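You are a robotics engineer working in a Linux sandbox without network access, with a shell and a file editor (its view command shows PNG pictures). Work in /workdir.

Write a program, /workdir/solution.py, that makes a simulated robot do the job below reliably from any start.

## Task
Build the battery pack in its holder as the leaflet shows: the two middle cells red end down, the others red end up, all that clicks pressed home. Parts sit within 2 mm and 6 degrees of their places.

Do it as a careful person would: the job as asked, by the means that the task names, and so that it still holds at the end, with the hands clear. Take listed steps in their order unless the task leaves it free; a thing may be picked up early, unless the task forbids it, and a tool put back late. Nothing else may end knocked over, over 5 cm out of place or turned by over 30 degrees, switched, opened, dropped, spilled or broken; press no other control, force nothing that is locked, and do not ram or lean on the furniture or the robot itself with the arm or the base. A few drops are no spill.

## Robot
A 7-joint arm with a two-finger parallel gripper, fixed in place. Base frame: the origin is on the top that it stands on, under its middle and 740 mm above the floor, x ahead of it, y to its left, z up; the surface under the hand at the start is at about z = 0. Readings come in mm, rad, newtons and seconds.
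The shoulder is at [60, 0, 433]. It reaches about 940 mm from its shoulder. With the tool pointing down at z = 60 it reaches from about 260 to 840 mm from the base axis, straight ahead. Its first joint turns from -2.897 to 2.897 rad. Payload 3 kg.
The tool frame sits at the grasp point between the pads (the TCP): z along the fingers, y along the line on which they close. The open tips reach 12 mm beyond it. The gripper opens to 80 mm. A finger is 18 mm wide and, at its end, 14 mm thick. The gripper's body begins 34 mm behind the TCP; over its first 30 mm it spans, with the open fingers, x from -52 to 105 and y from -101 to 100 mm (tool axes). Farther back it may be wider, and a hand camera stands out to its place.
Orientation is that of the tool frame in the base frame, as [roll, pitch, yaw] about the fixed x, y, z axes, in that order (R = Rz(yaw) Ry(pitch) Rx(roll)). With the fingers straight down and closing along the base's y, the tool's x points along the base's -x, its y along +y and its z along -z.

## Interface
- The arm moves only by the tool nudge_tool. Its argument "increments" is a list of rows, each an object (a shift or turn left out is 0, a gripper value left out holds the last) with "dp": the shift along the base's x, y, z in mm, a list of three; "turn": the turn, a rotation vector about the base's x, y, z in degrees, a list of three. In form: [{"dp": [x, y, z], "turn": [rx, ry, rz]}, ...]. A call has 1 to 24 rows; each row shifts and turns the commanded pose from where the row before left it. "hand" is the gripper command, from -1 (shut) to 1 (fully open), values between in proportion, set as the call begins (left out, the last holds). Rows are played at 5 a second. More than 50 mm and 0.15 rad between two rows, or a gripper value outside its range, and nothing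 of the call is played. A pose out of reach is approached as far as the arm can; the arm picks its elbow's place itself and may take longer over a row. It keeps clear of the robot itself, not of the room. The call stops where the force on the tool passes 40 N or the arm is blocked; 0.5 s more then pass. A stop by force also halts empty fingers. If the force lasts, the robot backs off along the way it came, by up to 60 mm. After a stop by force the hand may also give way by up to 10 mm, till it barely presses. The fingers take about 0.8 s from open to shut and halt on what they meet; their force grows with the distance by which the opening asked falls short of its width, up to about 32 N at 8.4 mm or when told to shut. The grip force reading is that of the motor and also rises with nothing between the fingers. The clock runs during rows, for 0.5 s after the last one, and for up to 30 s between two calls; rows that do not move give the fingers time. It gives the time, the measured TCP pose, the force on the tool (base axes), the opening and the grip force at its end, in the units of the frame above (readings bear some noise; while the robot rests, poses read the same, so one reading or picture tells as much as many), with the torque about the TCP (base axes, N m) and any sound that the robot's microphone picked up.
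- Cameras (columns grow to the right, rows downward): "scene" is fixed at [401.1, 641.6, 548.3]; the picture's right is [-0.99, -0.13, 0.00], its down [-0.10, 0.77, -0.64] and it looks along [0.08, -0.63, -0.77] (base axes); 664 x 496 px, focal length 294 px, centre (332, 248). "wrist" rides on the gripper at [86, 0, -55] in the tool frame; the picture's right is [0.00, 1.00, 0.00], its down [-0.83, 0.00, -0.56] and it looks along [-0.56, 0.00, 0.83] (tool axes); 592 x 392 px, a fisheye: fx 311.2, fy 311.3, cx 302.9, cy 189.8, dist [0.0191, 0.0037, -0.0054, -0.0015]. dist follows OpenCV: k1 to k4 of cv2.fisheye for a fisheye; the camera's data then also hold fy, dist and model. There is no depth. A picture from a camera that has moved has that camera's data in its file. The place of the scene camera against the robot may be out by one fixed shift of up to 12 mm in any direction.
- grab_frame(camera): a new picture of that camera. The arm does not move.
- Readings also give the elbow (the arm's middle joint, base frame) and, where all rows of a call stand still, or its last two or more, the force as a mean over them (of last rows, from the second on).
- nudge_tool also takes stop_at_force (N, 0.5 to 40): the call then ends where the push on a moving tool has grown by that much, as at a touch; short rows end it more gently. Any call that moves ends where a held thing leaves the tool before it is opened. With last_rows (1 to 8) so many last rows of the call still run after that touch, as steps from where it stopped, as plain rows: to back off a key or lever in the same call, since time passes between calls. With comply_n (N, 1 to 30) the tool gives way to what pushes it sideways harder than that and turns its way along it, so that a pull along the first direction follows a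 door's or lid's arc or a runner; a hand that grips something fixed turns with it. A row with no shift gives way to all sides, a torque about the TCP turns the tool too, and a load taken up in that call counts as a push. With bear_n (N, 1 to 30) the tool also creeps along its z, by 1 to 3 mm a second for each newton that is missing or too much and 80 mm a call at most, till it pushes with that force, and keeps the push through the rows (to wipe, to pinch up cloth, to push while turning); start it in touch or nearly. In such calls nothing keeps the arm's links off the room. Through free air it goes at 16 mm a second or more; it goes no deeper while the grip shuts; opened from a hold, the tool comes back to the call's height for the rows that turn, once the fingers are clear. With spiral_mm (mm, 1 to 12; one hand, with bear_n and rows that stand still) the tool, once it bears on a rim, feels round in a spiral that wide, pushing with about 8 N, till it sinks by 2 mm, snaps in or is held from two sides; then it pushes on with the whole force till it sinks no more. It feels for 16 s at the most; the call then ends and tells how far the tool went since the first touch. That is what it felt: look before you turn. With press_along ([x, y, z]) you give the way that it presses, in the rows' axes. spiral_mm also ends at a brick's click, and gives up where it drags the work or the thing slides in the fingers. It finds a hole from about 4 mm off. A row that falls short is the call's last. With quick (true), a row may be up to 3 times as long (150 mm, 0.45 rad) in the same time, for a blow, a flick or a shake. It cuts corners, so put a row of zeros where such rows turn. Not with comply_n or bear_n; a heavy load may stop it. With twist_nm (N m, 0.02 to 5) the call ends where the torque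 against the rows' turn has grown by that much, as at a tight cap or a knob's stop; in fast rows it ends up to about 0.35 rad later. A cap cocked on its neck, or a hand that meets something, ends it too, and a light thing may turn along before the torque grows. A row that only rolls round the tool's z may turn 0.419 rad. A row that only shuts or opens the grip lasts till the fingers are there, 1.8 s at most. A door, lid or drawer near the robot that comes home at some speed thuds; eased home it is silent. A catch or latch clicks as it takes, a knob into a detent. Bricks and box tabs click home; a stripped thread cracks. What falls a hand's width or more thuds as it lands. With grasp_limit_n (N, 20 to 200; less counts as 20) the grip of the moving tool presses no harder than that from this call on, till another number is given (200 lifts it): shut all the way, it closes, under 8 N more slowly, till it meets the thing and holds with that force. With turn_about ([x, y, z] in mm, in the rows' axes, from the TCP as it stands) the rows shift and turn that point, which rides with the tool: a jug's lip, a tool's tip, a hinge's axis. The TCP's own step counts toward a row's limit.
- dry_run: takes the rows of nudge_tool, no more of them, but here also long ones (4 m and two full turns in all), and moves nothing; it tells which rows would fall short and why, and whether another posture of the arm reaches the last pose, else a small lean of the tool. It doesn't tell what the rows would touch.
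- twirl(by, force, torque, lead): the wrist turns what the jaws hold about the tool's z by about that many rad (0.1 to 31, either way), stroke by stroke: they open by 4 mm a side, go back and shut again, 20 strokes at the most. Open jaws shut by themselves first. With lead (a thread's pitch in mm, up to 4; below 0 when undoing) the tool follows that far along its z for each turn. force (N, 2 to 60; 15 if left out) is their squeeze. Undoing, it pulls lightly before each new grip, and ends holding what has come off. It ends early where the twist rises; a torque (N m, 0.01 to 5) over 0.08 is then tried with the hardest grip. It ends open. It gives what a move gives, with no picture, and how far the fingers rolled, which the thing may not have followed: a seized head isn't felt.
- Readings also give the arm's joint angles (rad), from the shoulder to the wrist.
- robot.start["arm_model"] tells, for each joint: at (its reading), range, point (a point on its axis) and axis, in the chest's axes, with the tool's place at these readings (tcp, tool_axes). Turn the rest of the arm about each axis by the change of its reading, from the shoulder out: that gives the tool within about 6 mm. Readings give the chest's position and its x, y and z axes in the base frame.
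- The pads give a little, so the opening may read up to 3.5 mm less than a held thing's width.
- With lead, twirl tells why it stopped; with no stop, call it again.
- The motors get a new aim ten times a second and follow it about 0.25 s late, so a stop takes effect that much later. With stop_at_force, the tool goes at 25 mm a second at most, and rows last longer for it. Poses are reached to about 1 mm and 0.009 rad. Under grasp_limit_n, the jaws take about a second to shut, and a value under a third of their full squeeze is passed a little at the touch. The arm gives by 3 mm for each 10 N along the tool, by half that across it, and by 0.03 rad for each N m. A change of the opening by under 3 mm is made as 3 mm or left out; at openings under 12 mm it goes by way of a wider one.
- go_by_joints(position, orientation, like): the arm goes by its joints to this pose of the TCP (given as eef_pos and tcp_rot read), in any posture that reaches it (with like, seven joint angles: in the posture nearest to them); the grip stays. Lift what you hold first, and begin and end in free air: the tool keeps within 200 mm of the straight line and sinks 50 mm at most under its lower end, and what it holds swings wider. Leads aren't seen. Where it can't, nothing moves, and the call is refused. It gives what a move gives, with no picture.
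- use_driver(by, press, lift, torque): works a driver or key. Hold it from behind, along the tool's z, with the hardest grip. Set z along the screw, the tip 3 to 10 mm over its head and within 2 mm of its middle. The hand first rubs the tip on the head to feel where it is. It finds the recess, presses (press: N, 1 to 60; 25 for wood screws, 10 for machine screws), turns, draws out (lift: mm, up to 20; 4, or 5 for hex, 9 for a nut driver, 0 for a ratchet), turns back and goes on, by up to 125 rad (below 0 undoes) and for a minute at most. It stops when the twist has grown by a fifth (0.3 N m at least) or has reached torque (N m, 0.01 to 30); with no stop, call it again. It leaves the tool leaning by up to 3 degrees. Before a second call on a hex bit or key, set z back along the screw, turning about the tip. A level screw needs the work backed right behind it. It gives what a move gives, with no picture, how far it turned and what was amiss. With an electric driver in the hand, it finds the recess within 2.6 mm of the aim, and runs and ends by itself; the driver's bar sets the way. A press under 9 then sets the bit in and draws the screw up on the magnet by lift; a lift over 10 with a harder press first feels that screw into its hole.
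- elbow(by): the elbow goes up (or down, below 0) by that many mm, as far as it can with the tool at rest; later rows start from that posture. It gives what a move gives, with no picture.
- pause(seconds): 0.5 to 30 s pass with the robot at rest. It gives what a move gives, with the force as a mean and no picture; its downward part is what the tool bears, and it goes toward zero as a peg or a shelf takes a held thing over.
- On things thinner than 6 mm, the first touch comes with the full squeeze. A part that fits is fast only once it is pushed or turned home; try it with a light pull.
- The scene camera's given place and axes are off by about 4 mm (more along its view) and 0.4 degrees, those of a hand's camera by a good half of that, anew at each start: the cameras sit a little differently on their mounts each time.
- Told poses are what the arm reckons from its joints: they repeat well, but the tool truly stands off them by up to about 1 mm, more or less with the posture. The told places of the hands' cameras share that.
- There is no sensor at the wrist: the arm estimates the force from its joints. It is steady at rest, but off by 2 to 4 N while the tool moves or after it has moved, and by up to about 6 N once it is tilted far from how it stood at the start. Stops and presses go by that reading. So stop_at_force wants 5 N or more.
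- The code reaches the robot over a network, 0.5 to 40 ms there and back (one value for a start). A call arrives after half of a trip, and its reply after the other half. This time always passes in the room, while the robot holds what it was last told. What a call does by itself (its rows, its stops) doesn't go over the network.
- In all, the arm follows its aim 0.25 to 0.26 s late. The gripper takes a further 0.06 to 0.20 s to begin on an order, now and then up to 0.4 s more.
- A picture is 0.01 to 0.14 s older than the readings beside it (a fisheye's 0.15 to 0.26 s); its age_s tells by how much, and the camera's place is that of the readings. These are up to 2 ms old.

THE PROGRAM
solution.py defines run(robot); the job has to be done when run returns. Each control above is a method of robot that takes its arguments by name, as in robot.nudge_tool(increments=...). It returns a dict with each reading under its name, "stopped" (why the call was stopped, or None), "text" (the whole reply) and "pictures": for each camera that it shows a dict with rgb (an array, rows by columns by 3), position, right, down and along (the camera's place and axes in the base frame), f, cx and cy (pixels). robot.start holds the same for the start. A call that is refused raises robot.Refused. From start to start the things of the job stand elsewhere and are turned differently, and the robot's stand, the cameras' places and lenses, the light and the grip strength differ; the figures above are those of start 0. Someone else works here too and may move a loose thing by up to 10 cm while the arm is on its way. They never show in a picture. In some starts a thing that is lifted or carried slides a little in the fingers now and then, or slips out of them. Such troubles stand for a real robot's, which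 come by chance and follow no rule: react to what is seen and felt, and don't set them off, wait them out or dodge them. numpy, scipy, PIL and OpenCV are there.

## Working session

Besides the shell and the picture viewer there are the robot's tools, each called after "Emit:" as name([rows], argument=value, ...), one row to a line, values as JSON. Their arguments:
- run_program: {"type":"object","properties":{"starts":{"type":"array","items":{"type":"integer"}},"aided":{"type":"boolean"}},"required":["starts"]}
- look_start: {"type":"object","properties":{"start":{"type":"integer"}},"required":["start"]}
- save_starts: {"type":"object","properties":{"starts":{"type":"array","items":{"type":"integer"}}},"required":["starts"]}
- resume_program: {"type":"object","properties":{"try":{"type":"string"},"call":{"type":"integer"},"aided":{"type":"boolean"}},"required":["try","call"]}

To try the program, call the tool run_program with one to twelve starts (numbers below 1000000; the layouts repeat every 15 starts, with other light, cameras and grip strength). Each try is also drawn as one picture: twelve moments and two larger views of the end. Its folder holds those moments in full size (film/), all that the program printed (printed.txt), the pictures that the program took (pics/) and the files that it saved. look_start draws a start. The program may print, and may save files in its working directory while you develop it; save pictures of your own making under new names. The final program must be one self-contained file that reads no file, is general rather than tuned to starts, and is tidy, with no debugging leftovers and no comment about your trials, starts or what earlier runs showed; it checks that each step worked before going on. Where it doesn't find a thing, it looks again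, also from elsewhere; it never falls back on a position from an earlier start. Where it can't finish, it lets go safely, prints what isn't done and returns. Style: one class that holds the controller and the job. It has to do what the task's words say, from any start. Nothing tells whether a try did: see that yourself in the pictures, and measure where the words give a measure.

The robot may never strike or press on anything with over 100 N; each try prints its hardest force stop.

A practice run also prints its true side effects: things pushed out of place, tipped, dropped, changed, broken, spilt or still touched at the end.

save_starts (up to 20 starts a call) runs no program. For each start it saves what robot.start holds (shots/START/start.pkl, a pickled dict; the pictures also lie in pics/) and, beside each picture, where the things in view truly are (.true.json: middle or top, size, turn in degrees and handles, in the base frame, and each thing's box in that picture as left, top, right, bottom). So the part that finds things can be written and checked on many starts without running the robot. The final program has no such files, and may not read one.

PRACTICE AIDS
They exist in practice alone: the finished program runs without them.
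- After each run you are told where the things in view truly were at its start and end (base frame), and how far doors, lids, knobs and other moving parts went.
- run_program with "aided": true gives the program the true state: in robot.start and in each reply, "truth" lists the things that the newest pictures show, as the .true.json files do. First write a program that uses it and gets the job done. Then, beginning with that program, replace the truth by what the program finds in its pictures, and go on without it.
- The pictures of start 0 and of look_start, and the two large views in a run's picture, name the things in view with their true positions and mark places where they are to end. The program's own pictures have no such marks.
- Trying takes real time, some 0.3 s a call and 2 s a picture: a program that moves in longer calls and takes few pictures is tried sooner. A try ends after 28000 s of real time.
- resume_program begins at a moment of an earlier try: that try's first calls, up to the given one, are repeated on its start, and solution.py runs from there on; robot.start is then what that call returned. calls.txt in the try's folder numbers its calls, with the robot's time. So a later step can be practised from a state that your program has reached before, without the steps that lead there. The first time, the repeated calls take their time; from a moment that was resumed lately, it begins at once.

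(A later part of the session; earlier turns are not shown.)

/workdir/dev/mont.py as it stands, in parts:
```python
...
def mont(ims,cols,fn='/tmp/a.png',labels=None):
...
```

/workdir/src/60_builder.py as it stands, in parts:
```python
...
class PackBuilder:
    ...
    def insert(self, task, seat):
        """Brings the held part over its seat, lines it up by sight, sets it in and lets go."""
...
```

View /workdir/runs/037_start126/film.png

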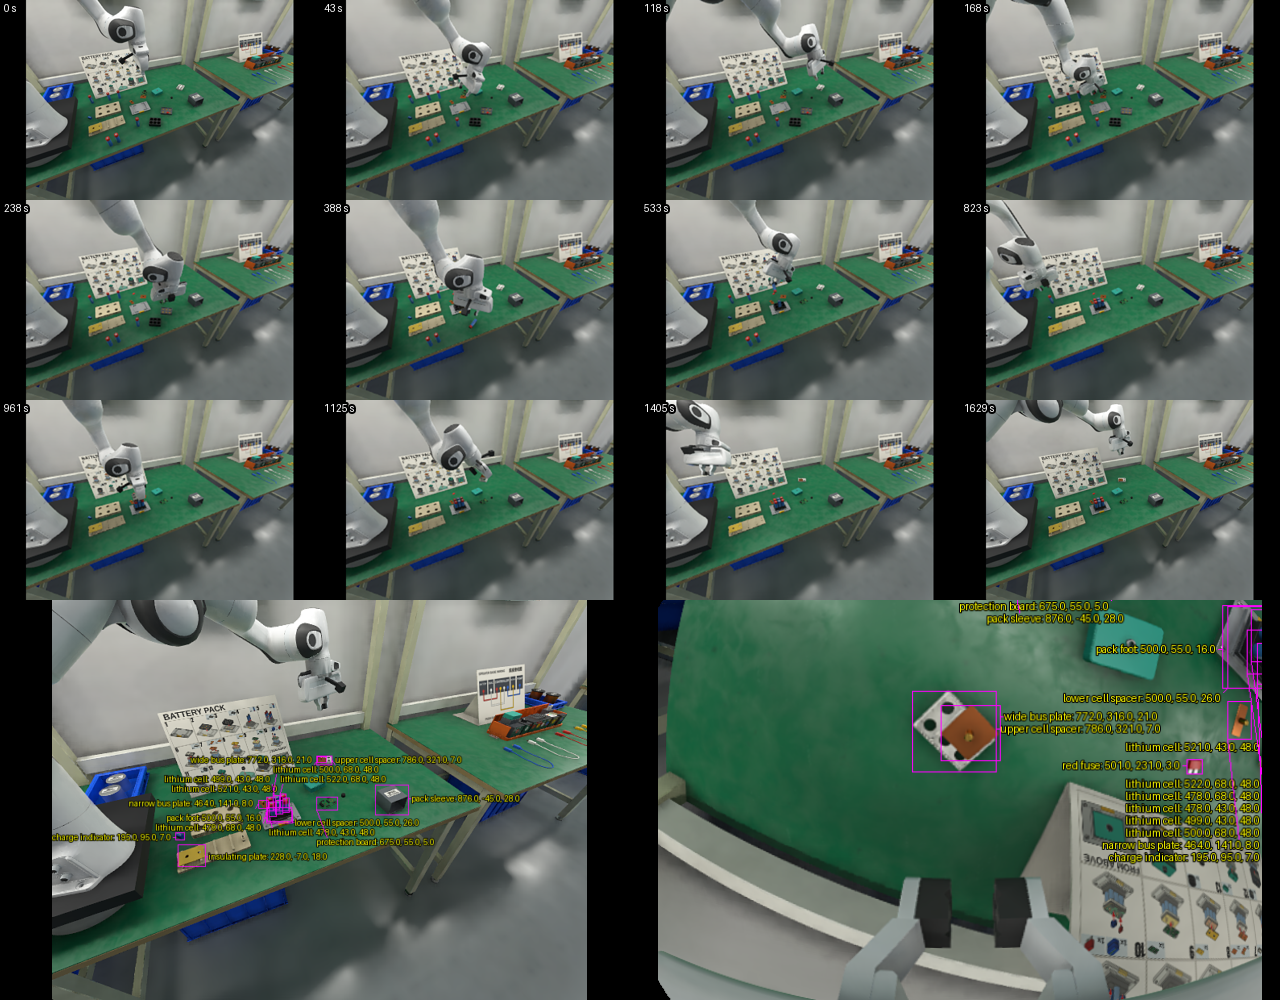

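```bash
cd /workdir && ls runs/037_start126 runs/037_start127 && wc -l runs/037_start12[67]/calls.txt && head -c 1500 runs/037_start126/calls.txt; cat dev/calls.py; cat dev/make.py; cat dev/tail.py
```

```text
runs/037_start126:
calls.txt
film
film.png
pics
printed.txt
solution.py

runs/037_start127:
calls.txt
film
film.png
pics
printed.txt
solution.py
 1162 runs/037_start126/calls.txt
  255 runs/037_start127/calls.txt
 1417 total
1 1.7 s nudge_tool
2 4.0 s go_by_joints
3 5.0 s pause
4 5.0 s grab_frame
5 7.1 s go_by_joints
6 8.1 s pause
7 8.1 s grab_frame
8 10.1 s go_by_joints
9 11.1 s pause
10 11.1 s grab_frame
11 27.3 s go_by_joints
12 28.3 s pause
13 28.3 s grab_frame
14 32.5 s go_by_joints
15 35.0 s go_by_joints
16 36.0 s pause
17 36.0 s grab_frame
18 37.8 s go_by_joints
19 39.3 s go_by_joints
20 40.3 s pause
21 40.3 s grab_frame
22 41.9 s go_by_joints
23 43.2 s go_by_joints
24 44.2 s pause
25 44.2 s grab_frame
26 45.9 s go_by_joints
27 47.3 s go_by_joints
28 48.3 s pause
29 48.3 s grab_frame
30 49.9 s go_by_joints
31 51.2 s go_by_joints
32 52.2 s pause
33 52.2 s grab_frame
34 54.0 s go_by_joints
35 55.6 s go_by_joints
36 56.6 s pause
37 56.6 s grab_frame
38 62.4 s go_by_joints
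39 64.2 s go_by_joints
40 65.2 s pause
41 65.2 s grab_frame
42 67.3 s go_by_joints
43 68.3 s pause
44 68.3 s grab_frame
45 69.7 s go_by_joints
46 70.7 s pause
47 70.7 s grab_frame
48 72.6 s go_by_joints
49 73.6 s pause
50 73.6 s grab_frame
51 75.3 s go_by_joints
52 76.7 s go_by_joints
53 77.7 s pause
54 77.7 s grab_frame
55 79.9 s go_by_joints
56 80.9 s pause
57 80.9 s grab_frame
58 83.4 s go_by_joints
59 84.4 s pause
60 84.4 s grab_frame
61 85.7 s go_by_joints
62 86.7 s pause
63 86.7 s grab_frame
64 118.2 s go_by_joints
65 119.7 s go_by_joints
66 120.7 s pause
67 120.7 s grab_frame
68 124.7 s go_by_joints
69 125.7 s pause
70 125.7 s grab_frame
71 129.3 s nudge_tool
72 131.1 s go_by_joints
73 132.1 s pause
74 132.1 s grab_frimport pickle,sys,numpy as np
from scipy.spatial.transform import Rotation as Ro
np.set_printoptions(precision=2,suppress=True,linewidth=200,floatmode='fixed')
L=pickle.load(open(sys.argv[1]+'/log.pkl','rb')); a,b=int(sys.argv[2]),int(sys.argv[3])
cmd=None
for n,name,k,r in L['calls']:
    if name=='grab_frame': continue
    p=np.array(r['eef_pos']); R=Ro.from_euler('xyz',r['tcp_rot'])
    if name=='go_by_joints': cmd=np.array(k['position']); cR=Ro.from_euler('xyz',k['orientation']); d=0*cmd
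    elif name=='nudge_tool' and cmd is not None:
        d=sum(np.array(x.get('dp',[0,0,0])) for x in k['increments']); cmd=cmd+d
        for x in k['increments']: cR=Ro.from_rotvec(np.radians(x.get('turn',[0,0,0])))*cR
    else: d=np.zeros(3)
    if a<=n<=b: print(n,name[:5],len(k.get('increments',[])),'d',d,'p',p,'p-cmd',p-cmd,np.degrees((R*cR.inv()).as_rotvec()),'F',np.array(r['ft_force']),'t',r['time_s'],'S' if r['stopped'] else '')
"""make.py [final] | [code=...] [verbose=1] [from=RUN:CALL:METHOD]"""
import glob,sys,pickle,base64
src=''.join(open(f).read() for f in sorted(glob.glob('/workdir/src/*.py')))
if sys.argv[1:]!=['final']:
    cfg=dict(a.split('=',1) for a in sys.argv[1:])
    if 'code' in cfg and cfg['code'].endswith('.py'): cfg['code']=open(cfg['code']).read()
    if 'from' in cfg:
        r,n,m=cfg.pop('from').split(':'); cfg['call']=int(n)
        L=pickle.load(open(glob.glob(f'/workdir/runs/{r}*/log.pkl')[0],'rb')); cfg['state']=base64.b64encode(pickle.dumps(L['end']) if m=='end' else L['states'][int(n),m]).decode()
    src+='\nCFG=%r\n'%cfg+open('/workdir/dev/tail.py').read()
open('/workdir/solution.py','w').write(src); compile(src,'s','exec')


# ================= development only
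import pickle, time, traceback, base64, zlib
np.set_printoptions(precision=2, suppress=True, linewidth=200)
NM={'dust cap':'cap','pack foot':'foot','lower cell spacer':'lower spacer','lithium cell':'cell','upper cell spacer':'upper spacer','protection board':'board','red fuse':'fuse','charge indicator':'indicator','pack sleeve':'sleeve','pack lid':'lid'}
import builtins,sys
LOG=open('log.txt','w',1)
def print(*a,**k):
    builtins.print(*a,file=LOG)
    if str(a[0]).startswith(('Stopped','The pack','END','  !! do')): SHORT.append(' '.join(map(str,a))[:110].replace('  !! do ',''))
SHORT=[]; T0=time.time()
class Spy:
    def __init__(s, robot): s.r=robot; s.start=robot.start; s.Refused=robot.Refused; s.n=CFG.get('call',0); s.b=None; s.pics=[]; s.truth=[]; s.calls=[]; s.wait=0
    def __getattr__(s, name):
        def f(**k):
            t=time.time(); s.n+=1
            if s.n>CFG.get('call',0)+int(CFG.get('cap',1900)) or t-T0>int(CFG.get('secs',5400)): raise KeyboardInterrupt
            try: d=getattr(s.r,name)(**k)
            except s.Refused as e: print('     ',s.n,name,'REFUSED',e,np.array(k.get('position',0)),np.array(k.get('like',0)),'from',s.b.q); raise
            pass; s.wait+=time.time()-t
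            if 'truth' in d: s.truth=d['truth']
            rec={a:b for a,b in d.items() if a not in('pictures','truth')}; s.calls.append((s.n,name,k,rec))
            if name=='grab_frame':
                P=dict(d['pictures'][k['camera']]); P['rgb']=None
                s.pics.append(dict(n=s.n,pic=P,p=s.b.tcp[:3,3],R=s.b.tcp[:3,:3],w=s.b.opening,truth=d.get('truth'),state=state(s.b)))
                return d
            extra=d['text'].split('\n'); extra=[l for l in extra if l.split(':')[0] not in d and not l.startswith(('stopped','joints')) or l.startswith('heard')]
            if (d['stopped'] and 'changed by' not in d['stopped']) or (extra and name!='grab_frame') or s.b.verbose: print('     ',s.n,name,{a:b for a,b in k.items() if a not in('increments','position','like','orientation')},np.array(d['eef_pos']),'F',np.array(d['ft_force']),'w',d['gripper_width'],(d['stopped'] or '')[:40],' | '.join(extra))
            return d
        return f
def state(b):
    return dict(aim=b.aim,mount=b.mount,bench=b.bench,held=[i for i,t in enumerate(b.things) if t is b.held],
                things=[{k:v for k,v in vars(t).items() if k not in('shape','views')} for t in b.things],
                **{k:getattr(b,k) for k in KEEP if hasattr(b,k)})
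KEEP=('gains',)
def restore(b,S):
    for t,d in zip(b.things,S['things']): vars(t).update(d)
    b.mount,b.bench=S['mount'],S['bench']; b.aim=S.get('aim',b.aim); b.held=b.things[S['held'][0]] if S['held'] else None
    for k in KEEP:
        if k in S: setattr(b,k,S[k])
def show(b,t):
    if t.T is None: return t.name+' missing'
    c=apply(t.T,t.shape.middle); s='%s c=%s up=%s yaw %.1f'%(t.name,c.round(1),t.T[2,:3].round(2),np.degrees(np.arctan2(t.T[1,0],t.T[0,0])))
    tr=[u for u in b.robot.truth if NM.get(u['name'],u['name'])==t.name]
    if tr: u=min(tr,key=lambda u:norm(c-u['centre'])); s+=' truth d=%s yaw %s tilt %s'%((c-u['centre']).round(1),u['yaw'],u['tilt'])
    return s
def wrap(name,after=None,verbose=False):
    old=getattr(PackBuilder,name)
    def f(b,*a,**k):
        t0=time.time(); n0=b.robot.n; w0=b.robot.wait; b.states[n0,name]=pickle.dumps(state(b)); v=b.verbose; b.verbose=v or verbose
        if name=='do': print('=== do',STEPS.index(a[0]) if False else [s is a[0] for s in STEPS].index(True),a[0].name,'call',n0,'t %.0f'%b.reply['time_s'])
        try: r=old(b,*a,**k)
        except RuntimeError as e: print('  !!',name,e); raise
        except ValueError as e: print('  !!',name,'VALUE',e); traceback.print_exc(file=LOG); raise
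        finally: b.verbose=v
        if after and after(b,r,*a): print('  %s@%d'%(name,n0),after(b,r,*a),'[%.0fs]'%dt if (dt:=time.time()-t0-(b.robot.wait-w0))>4 else '')
        return r
    setattr(PackBuilder,name,f)
def plan_text(b,r,t,*a):
    if not r: return None
    P=t.T@r.G; s='w %.0f gap %.0f tcp(part) %s tilt %.0f cam %+.0f'%(r.width,r.gap,r.G[:3,3].round(1),np.degrees(np.arccos(min(-P[2,2],1))),np.degrees(np.arcsin(P[2,0])))
    return s+' -> %s up %s'%(r.place[:3,3].round(),r.place[2,:3].round())
def hand_text(T): return '%s %s'%(T[:3,3].round(1),np.degrees(rotvec(T[:3,:3])).round(1))
wrap('find_holder',lambda b,r:'%s mount %s leaflet %s'%(show(b,b.holder),hand_text(b.mount),(inv(b.holder.T)@b.leaflet.T)[:3,3].round()))
wrap('survey',lambda b,r,*a:'missing %s'%[t.name for t in b.things if t.T is None])
wrap('search',lambda b,r,t:show(b,t))
wrap('locate',lambda b,r,t:show(b,t))
wrap('plan_insertion',plan_text); wrap('plan_shift',plan_text)
wrap('pick',lambda b,r,t,p:'w %.1f off %s'%(b.opening,hand_text(t.in_hand@p.G)))
def delta(b,t,T,R):
    c=apply(t.T,t.shape.middle); return '%s %s'%((R.T@(apply(T,t.shape.middle)-c)).round(1),np.degrees(R.T@rotvec(T[:3,:3]@t.T[:3,:3].T)).round(1))
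def watch(name,text):
    old=getattr(PackBuilder,name)
    def f(b,*a,**k):
        t=b.held or (a[0] if hasattr(a[0],'shape') and hasattr(a[0],'loose') else None); before=None if t is None or t.T is None else t.T.copy()
        r=old(b,*a,**k); print('    %s@%d'%(name,b.robot.n),text(b,r,t,before,*a)); return r
    setattr(PackBuilder,name,f)
def true_off(b,t,R):
    c=apply(t.T,t.shape.middle); tr=[u for u in b.robot.truth if NM.get(u['name'],u['name'])==t.name]
    return (R.T@(min(tr,key=lambda u:norm(c-u['centre']))['centre']-c)).round(1) if tr else ''
def moved(b,t,before,R): return delta(b,SimpleNamespace(T=before,shape=t.shape),t.T,R)
watch('check_hold',lambda b,r,t,T,v:'sup %.2f %s true %s'%(edge_support(t.shape,t.T,[v],b.scenery(t)),moved(b,t,T,b.tcp[:3,:3]),true_off(b,t,b.tcp[:3,:3])))
watch('line_up',lambda b,r,t,T,task,seat:'base %s'%(b.holder.T[:3,:3].T@(r@t.in_hand-seat)[:3,3]).round(1))
watch('sink',lambda b,r,t,T,task,goal:'%s %s F %s'%(r,(b.holder.T[:3,:3].T@(b.tcp-goal)[:3,3]).round(1),b.force))
watch('push',lambda b,r,t,T,goal,force:'%s F %s clicked %s'%((b.holder.T[:3,:3].T@(b.tcp-goal)[:3,3]).round(1),b.force,b.clicked))
watch('inspect',lambda b,r,t,T,_:'%s %s'%(moved(b,t,T,b.holder.T[:3,:3]),show(b,t).partition('truth')[2]))
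wrap('put_down',lambda b,r,*a:''); wrap('insert',lambda b,r,*a:'',CFG.get('verbose',False)); wrap('do')
def steps(b,first,last=99):
    for task in STEPS[first:last]: b.clicked=False; b.persist(b.do,task)
def run(robot):
    spy=Spy(robot); b=PackBuilder(spy); spy.b=b; b.verbose=False; b.states={}; t0=time.time()
    try:
        if 'state' in CFG: restore(b,pickle.loads(base64.b64decode(CFG['state'])))
        globals()['b']=b; exec(CFG.get('code','b.build()'),globals())
    except (Exception,KeyboardInterrupt): traceback.print_exc(-2,file=sys.stdout); traceback.print_exc(file=LOG)
    b.states[spy.n,'end']=pickle.dumps(state(b))
    pickle.dump(dict(pics=spy.pics,states=b.states,calls=spy.calls,end=state(b),start={k:v for k,v in robot.start.items() if k!='pictures'}),open('log.pkl','wb'))
    print('END calls',spy.n,'real %.0f wait %.0f sim %.0f'%(time.time()-t0,spy.wait,b.reply['time_s']))
    builtins.print(' | '.join(SHORT[-8:]))
```

```bash
cd /workdir && ls runs/037_start126/pics | wc -l && ls runs/037_start126/pics | tail -5 && ls runs/037_start126/film && cat dev/mont.py && awk '$1>600 && $1<900' runs/037_start126/calls.txt | awk '{printf "%s:%s:%s ", $1,$2,substr($4,1,2)} END {print ""}'; grep -v -E '^[0-9]+ [0-9.]+ s [a-z_]+$' runs/037_start126/calls.txt | head; cat runs/037_start126/pics/$(ls runs/037_start126/pics | grep json | tail -1)
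```

```text
518
989_wrist.png
992_wrist.json
992_wrist.png
995_wrist.json
995_wrist.png
00_0s.png
01_43s.png
02_118s.png
03_168s.png
04_238s.png
05_388s.png
06_533s.png
07_823s.png
08_961s.png
09_1125s.png
10_1405s.png
11_1629s.png
import cv2,numpy as np,pickle
def mont(ims,cols,fn='/tmp/a.png',labels=None):
    h=max(i.shape[0] for i in ims);w=max(i.shape[1] for i in ims)
    rows=(len(ims)+cols-1)//cols; o=np.zeros((rows*h,cols*w,3),np.uint8)
    for k,i in enumerate(ims):
        i=np.ascontiguousarray(i)
        if i.ndim==2: i=np.dstack([i]*3)
        if labels: cv2.putText(i,str(labels[k]),(3,14),0,0.5,(255,255,0),1)
        o[k//cols*h:k//cols*h+i.shape[0],k%cols*w:k%cols*w+i.shape[1]]=i
    cv2.imwrite(fn,o[...,::-1])
def zoom(i,f): return cv2.resize(np.ascontiguousarray(i),None,fx=f,fy=f,interpolation=cv2.INTER_CUBIC)
def load(run):
    import glob
    return pickle.load(open(sorted(glob.glob(f'/workdir/runs/{run}*/log.pkl'))[-1],'rb'))
601:862.9:pa 602:862.9:gr 603:864.0:nu 604:865.5:nu 605:866.8:nu 606:868.1:nu 607:869.2:nu 608:870.5:go 609:872.3:go 610:873.3:go 611:874.3:pa 612:874.3:gr 613:875.8:nu 614:876.8:pa 615:876.8:gr 616:877.7:nu 617:880.0:nu 618:881.3:nu 619:882.4:nu 620:883.7:go 621:884.7:pa 622:884.7:gr 623:887.6:go 624:888.6:pa 625:888.6:gr 626:891.0:go 627:892.8:go 628:893.9:pa 629:893.9:gr 630:896.9:go 631:897.9:pa 632:897.9:gr 633:903.6:nu 634:905.0:go 635:906.0:pa 636:906.0:gr 637:907.2:nu 638:908.7:nu 639:910.0:nu 640:911.5:nu 641:912.7:nu 642:913.9:go 643:917.0:go 644:918.0:go 645:919.0:pa 646:919.0:gr 647:920.3:nu 648:924.2:nu 649:925.5:nu 650:926.8:nu 651:928.3:go 652:929.8:go 653:930.8:pa 654:930.8:gr 655:934.4:go 656:935.4:pa 657:935.4:gr 658:944.4:nu 659:948.6:go 660:949.6:pa 661:949.6:gr 662:950.9:nu 663:952.6:nu 664:953.9:nu 665:955.4:nu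 666:956.5:nu 667:957.9:go 668:959.5:go 669:961.2:go 670:962.2:pa 671:962.2:gr 672:964.3:nu 673:965.3:pa 674:965.3:gr 675:966.9:nu 676:969.8:nu 677:971.1:nu 678:972.2:nu 679:973.6:go 680:974.6:pa 681:974.6:gr 682:977.5:go 683:978.6:pa 684:978.6:gr 685:981.1:go 686:982.1:pa 687:982.1:gr 688:985.3:go 689:986.3:pa 690:986.3:gr 691:989.8:nu 692:990.9:go 693:991.9:pa 694:991.9:gr 695:993.0:nu 696:994.7:nu 697:996.0:nu 698:997.5:nu 699:998.7:nu 700:999.9:go 701:1001.8:go 702:1002.8:pa 703:1002.8:gr 704:1004.4:nu 705:1005.4:pa 706:1005.4:gr 707:1006.7:nu 708:1009.2:nu 709:1010.8:nu 710:1011.9:nu 711:1013.1:go 712:1014.1:pa 713:1014.1:gr 714:1017.0:go 715:1018.0:pa 716:1018.0:gr 717:1019.3:go 718:1020.4:pa 719:1020.4:gr 720:1023.2:go 721:1024.2:pa 722:1024.2:gr 723:1029.4:go 724:1032.4:go 725:1033.4:pa 726:1033.4:gr 727:1035.3:go 728:1037.0:go 729:1038.0:pa 730:1038.0:gr 731:1042.0:go 732:1043.7:go 733:1045.3:go 734:1046.3:pa 735:1046.3:gr 736:1049.2:go 737:1052.0:go 738:1053.0:pa 739:1053.0:gr 740:1054.4:go 741:1055.4:pa 742:1055.4:gr 743:1057.4:go 744:1058.4:pa 745:1058.4:gr 746:1060.0:go 747:1061.3:go 748:1062.3:pa 749:1062.3:gr 750:1063.8:go 751:1064.8:pa 752:1064.8:gr 753:1068.1:go 754:1069.1:pa 755:1069.1:gr 756:1070.8:go 757:1071.9:pa 758:1071.9:gr 759:1075.9:go 760:1077.5:go 761:1079.3:go 762:1080.4:go 763:1081.4:pa 764:1081.4:gr 765:1083.9:go 766:1084.9:pa 767:1084.9:gr 768:1086.8:go 769:1088.8:go 770:1090.4:go 771:1091.5:pa 772:1091.5:gr 773:1093.9:go 774:1094.9:pa 775:1094.9:gr 776:1096.8:go 777:1097.8:pa 778:1097.8:gr 779:1099.4:go 780:1100.8:go 781:1101.8:pa 782:1101.8:gr 783:1104.3:go 784:1105.3:pa 785:1105.3:gr 786:1108.3:go 787:1111.7:go 788:1112.7:pa 789:1112.7:gr 790:1114.7:go 791:1116.5:go 792:1117.5:pa 793:1117.5:gr 794:1118.5:go 795:1120.0:go 796:1121.0:pa 797:1121.0:gr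 798:1122.0:go 799:1123.0:go 800:1124.0:pa 801:1124.0:gr 802:1125.0:go 803:1126.9:go 804:1127.9:pa 805:1127.9:gr 806:1129.6:go 807:1131.0:go 808:1132.5:go 809:1133.5:pa 810:1133.5:gr 811:1134.7:go 812:1135.7:pa 813:1135.7:gr 814:1137.7:go 815:1138.7:pa 816:1138.7:gr 817:1147.1:nu 818:1149.3:go 819:1150.3:pa 820:1150.3:gr 821:1152.2:go 822:1153.8:go 823:1154.8:pa 824:1154.8:gr 825:1159.3:go 826:1160.9:go 827:1162.5:go 828:1163.5:pa 829:1163.5:gr 830:1166.4:go 831:1169.2:go 832:1170.2:pa 833:1170.2:gr 834:1171.5:go 835:1172.5:pa 836:1172.6:gr 837:1174.4:go 838:1175.4:pa 839:1175.4:gr 840:1176.9:go 841:1178.3:go 842:1179.3:pa 843:1179.3:gr 844:1180.9:go 845:1181.9:pa 846:1181.9:gr 847:1185.0:go 848:1186.0:pa 849:1186.0:gr 850:1187.8:go 851:1188.8:pa 852:1188.8:gr 853:1192.1:go 854:1193.9:go 855:1195.7:go 856:1196.6:go 857:1197.6:pa 858:1197.6:gr 859:1199.3:go 860:1200.3:pa 861:1200.3:gr 862:1202.3:go 863:1204.2:go 864:1205.2:pa 865:1205.2:gr 866:1206.5:go 867:1207.5:pa 868:1207.5:gr 869:1209.3:go 870:1210.3:pa 871:1210.3:gr 872:1211.8:go 873:1212.8:pa 874:1212.8:gr 875:1214.4:go 876:1215.5:pa 877:1215.5:gr 878:1219.4:go 879:1220.4:pa 880:1220.4:gr 881:1221.9:go 882:1223.2:go 883:1224.2:pa 884:1224.2:gr 885:1225.2:go 886:1226.8:go 887:1227.8:pa 888:1227.8:gr 889:1229.0:go 890:1230.1:pa 891:1230.1:gr 892:1231.3:go 893:1232.3:pa 894:1232.3:gr 895:1234.5:go 896:1235.5:pa 897:1235.5:gr 898:1237.4:go 899:1238.4:pa 
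{"position": [872.7, 171.7, 397.5], "right": [0.9492, -0.3145, 0.0006], "down": [-0.3145, -0.9492, 0.0068], "along": [-0.0016, -0.0067, -1.0], "f": 311.2, "cx": 302.9, "cy": 189.8, "fy": 311.3, "dist": [0.0191, 0.0037, -0.0054, -0.0015], "model": "fisheye", "age_s": 0.189}
```

```bash
cd /workdir && cat > dev/pics.py <<'E'
"""pics.py RUNDIR FIRST LAST [crop]: montage of a try's own pictures -> /tmp/a.png"""
import sys,glob,os,cv2,numpy as np
sys.path.insert(0,'/workdir/dev')
from mont import mont
d,a,b=sys.argv[1],int(sys.argv[2]),int(sys.argv[3])
fs=sorted((int(os.path.basename(f).split('_')[0]),f) for f in glob.glob(d+'/pics/*_wrist.png'))
fs=[(n,f) for n,f in fs if a<=n<=b]
ims=[cv2.imread(f)[...,::-1] for n,f in fs]
if len(sys.argv)>4: ims=[i[60:360,130:470] for i in ims]
mont(ims,5 if len(sys.argv)>4 else 3,labels=[n for n,f in fs])
E
python dev/pics.py runs/037_start126 640 730 crop
```

```text
(no output)
```

View /tmp/a.png

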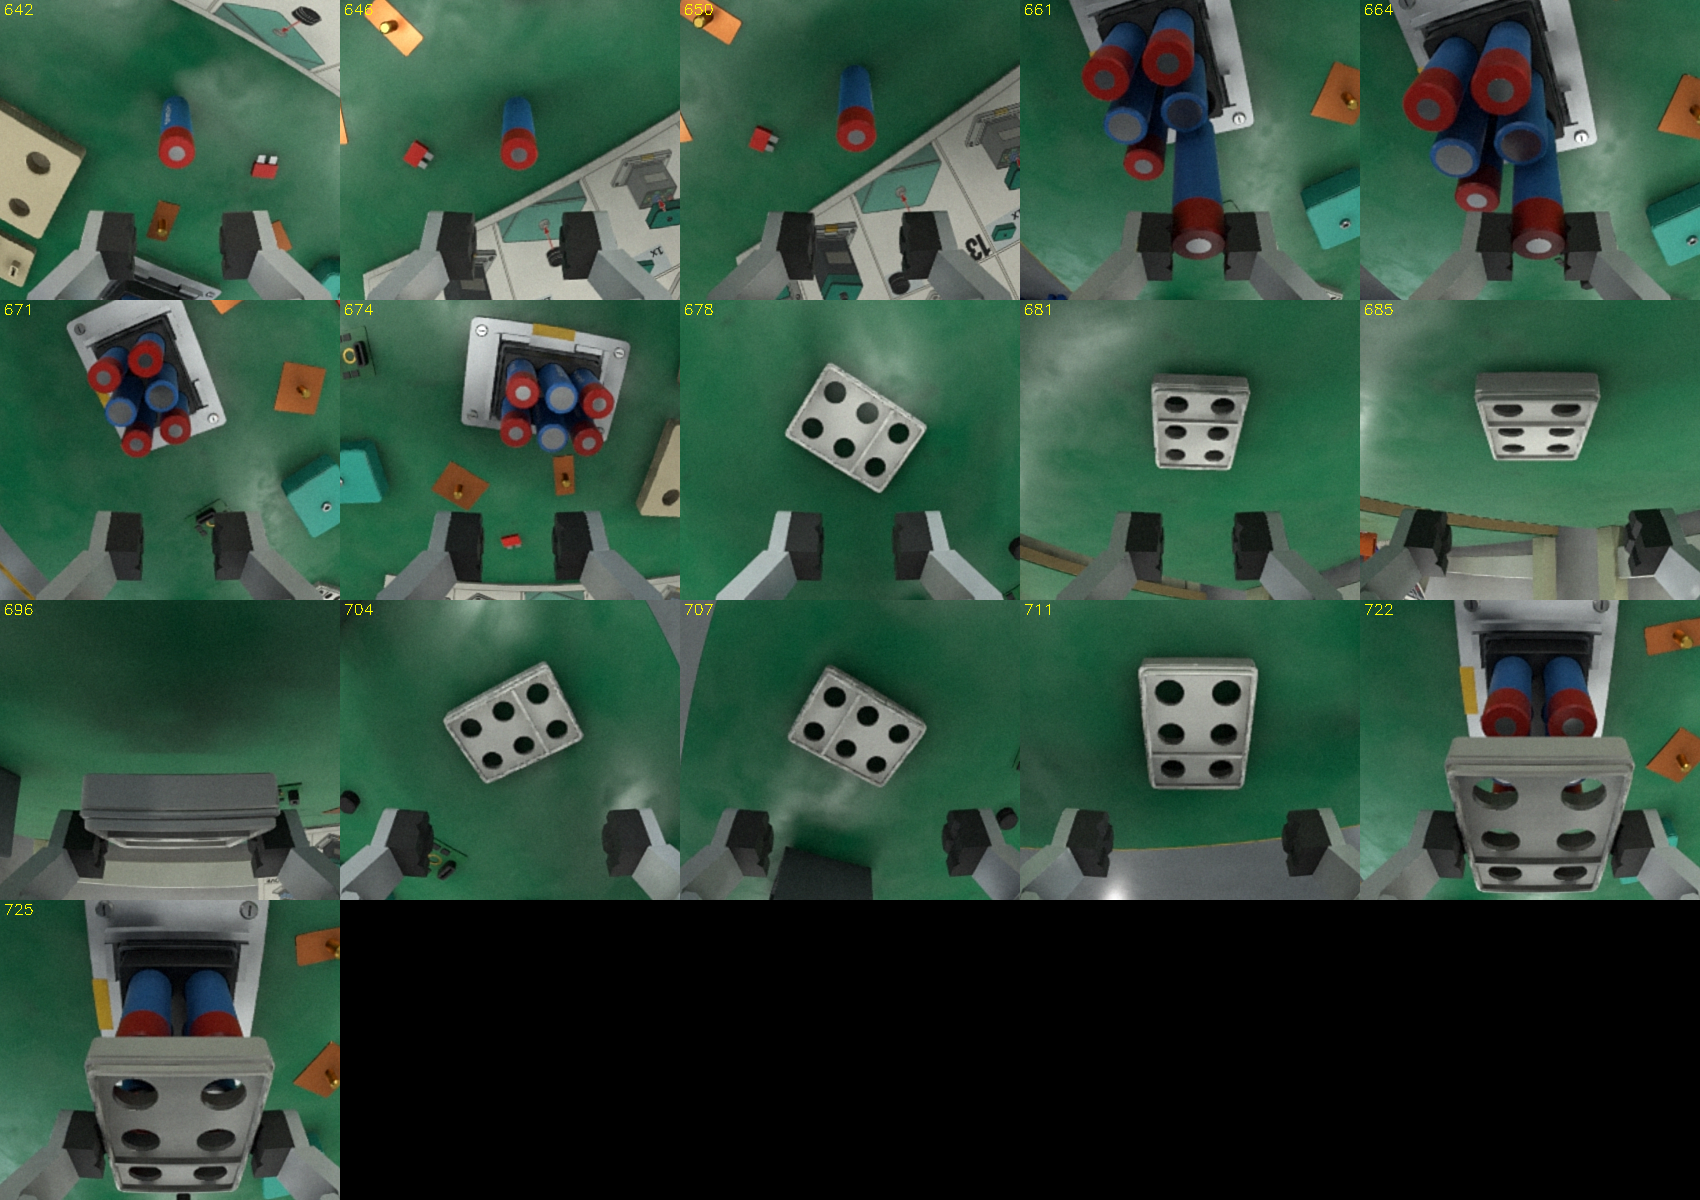

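```bash
cd /workdir && python dev/pics.py runs/037_start126 726 830 crop
```

```text
(no output)
```

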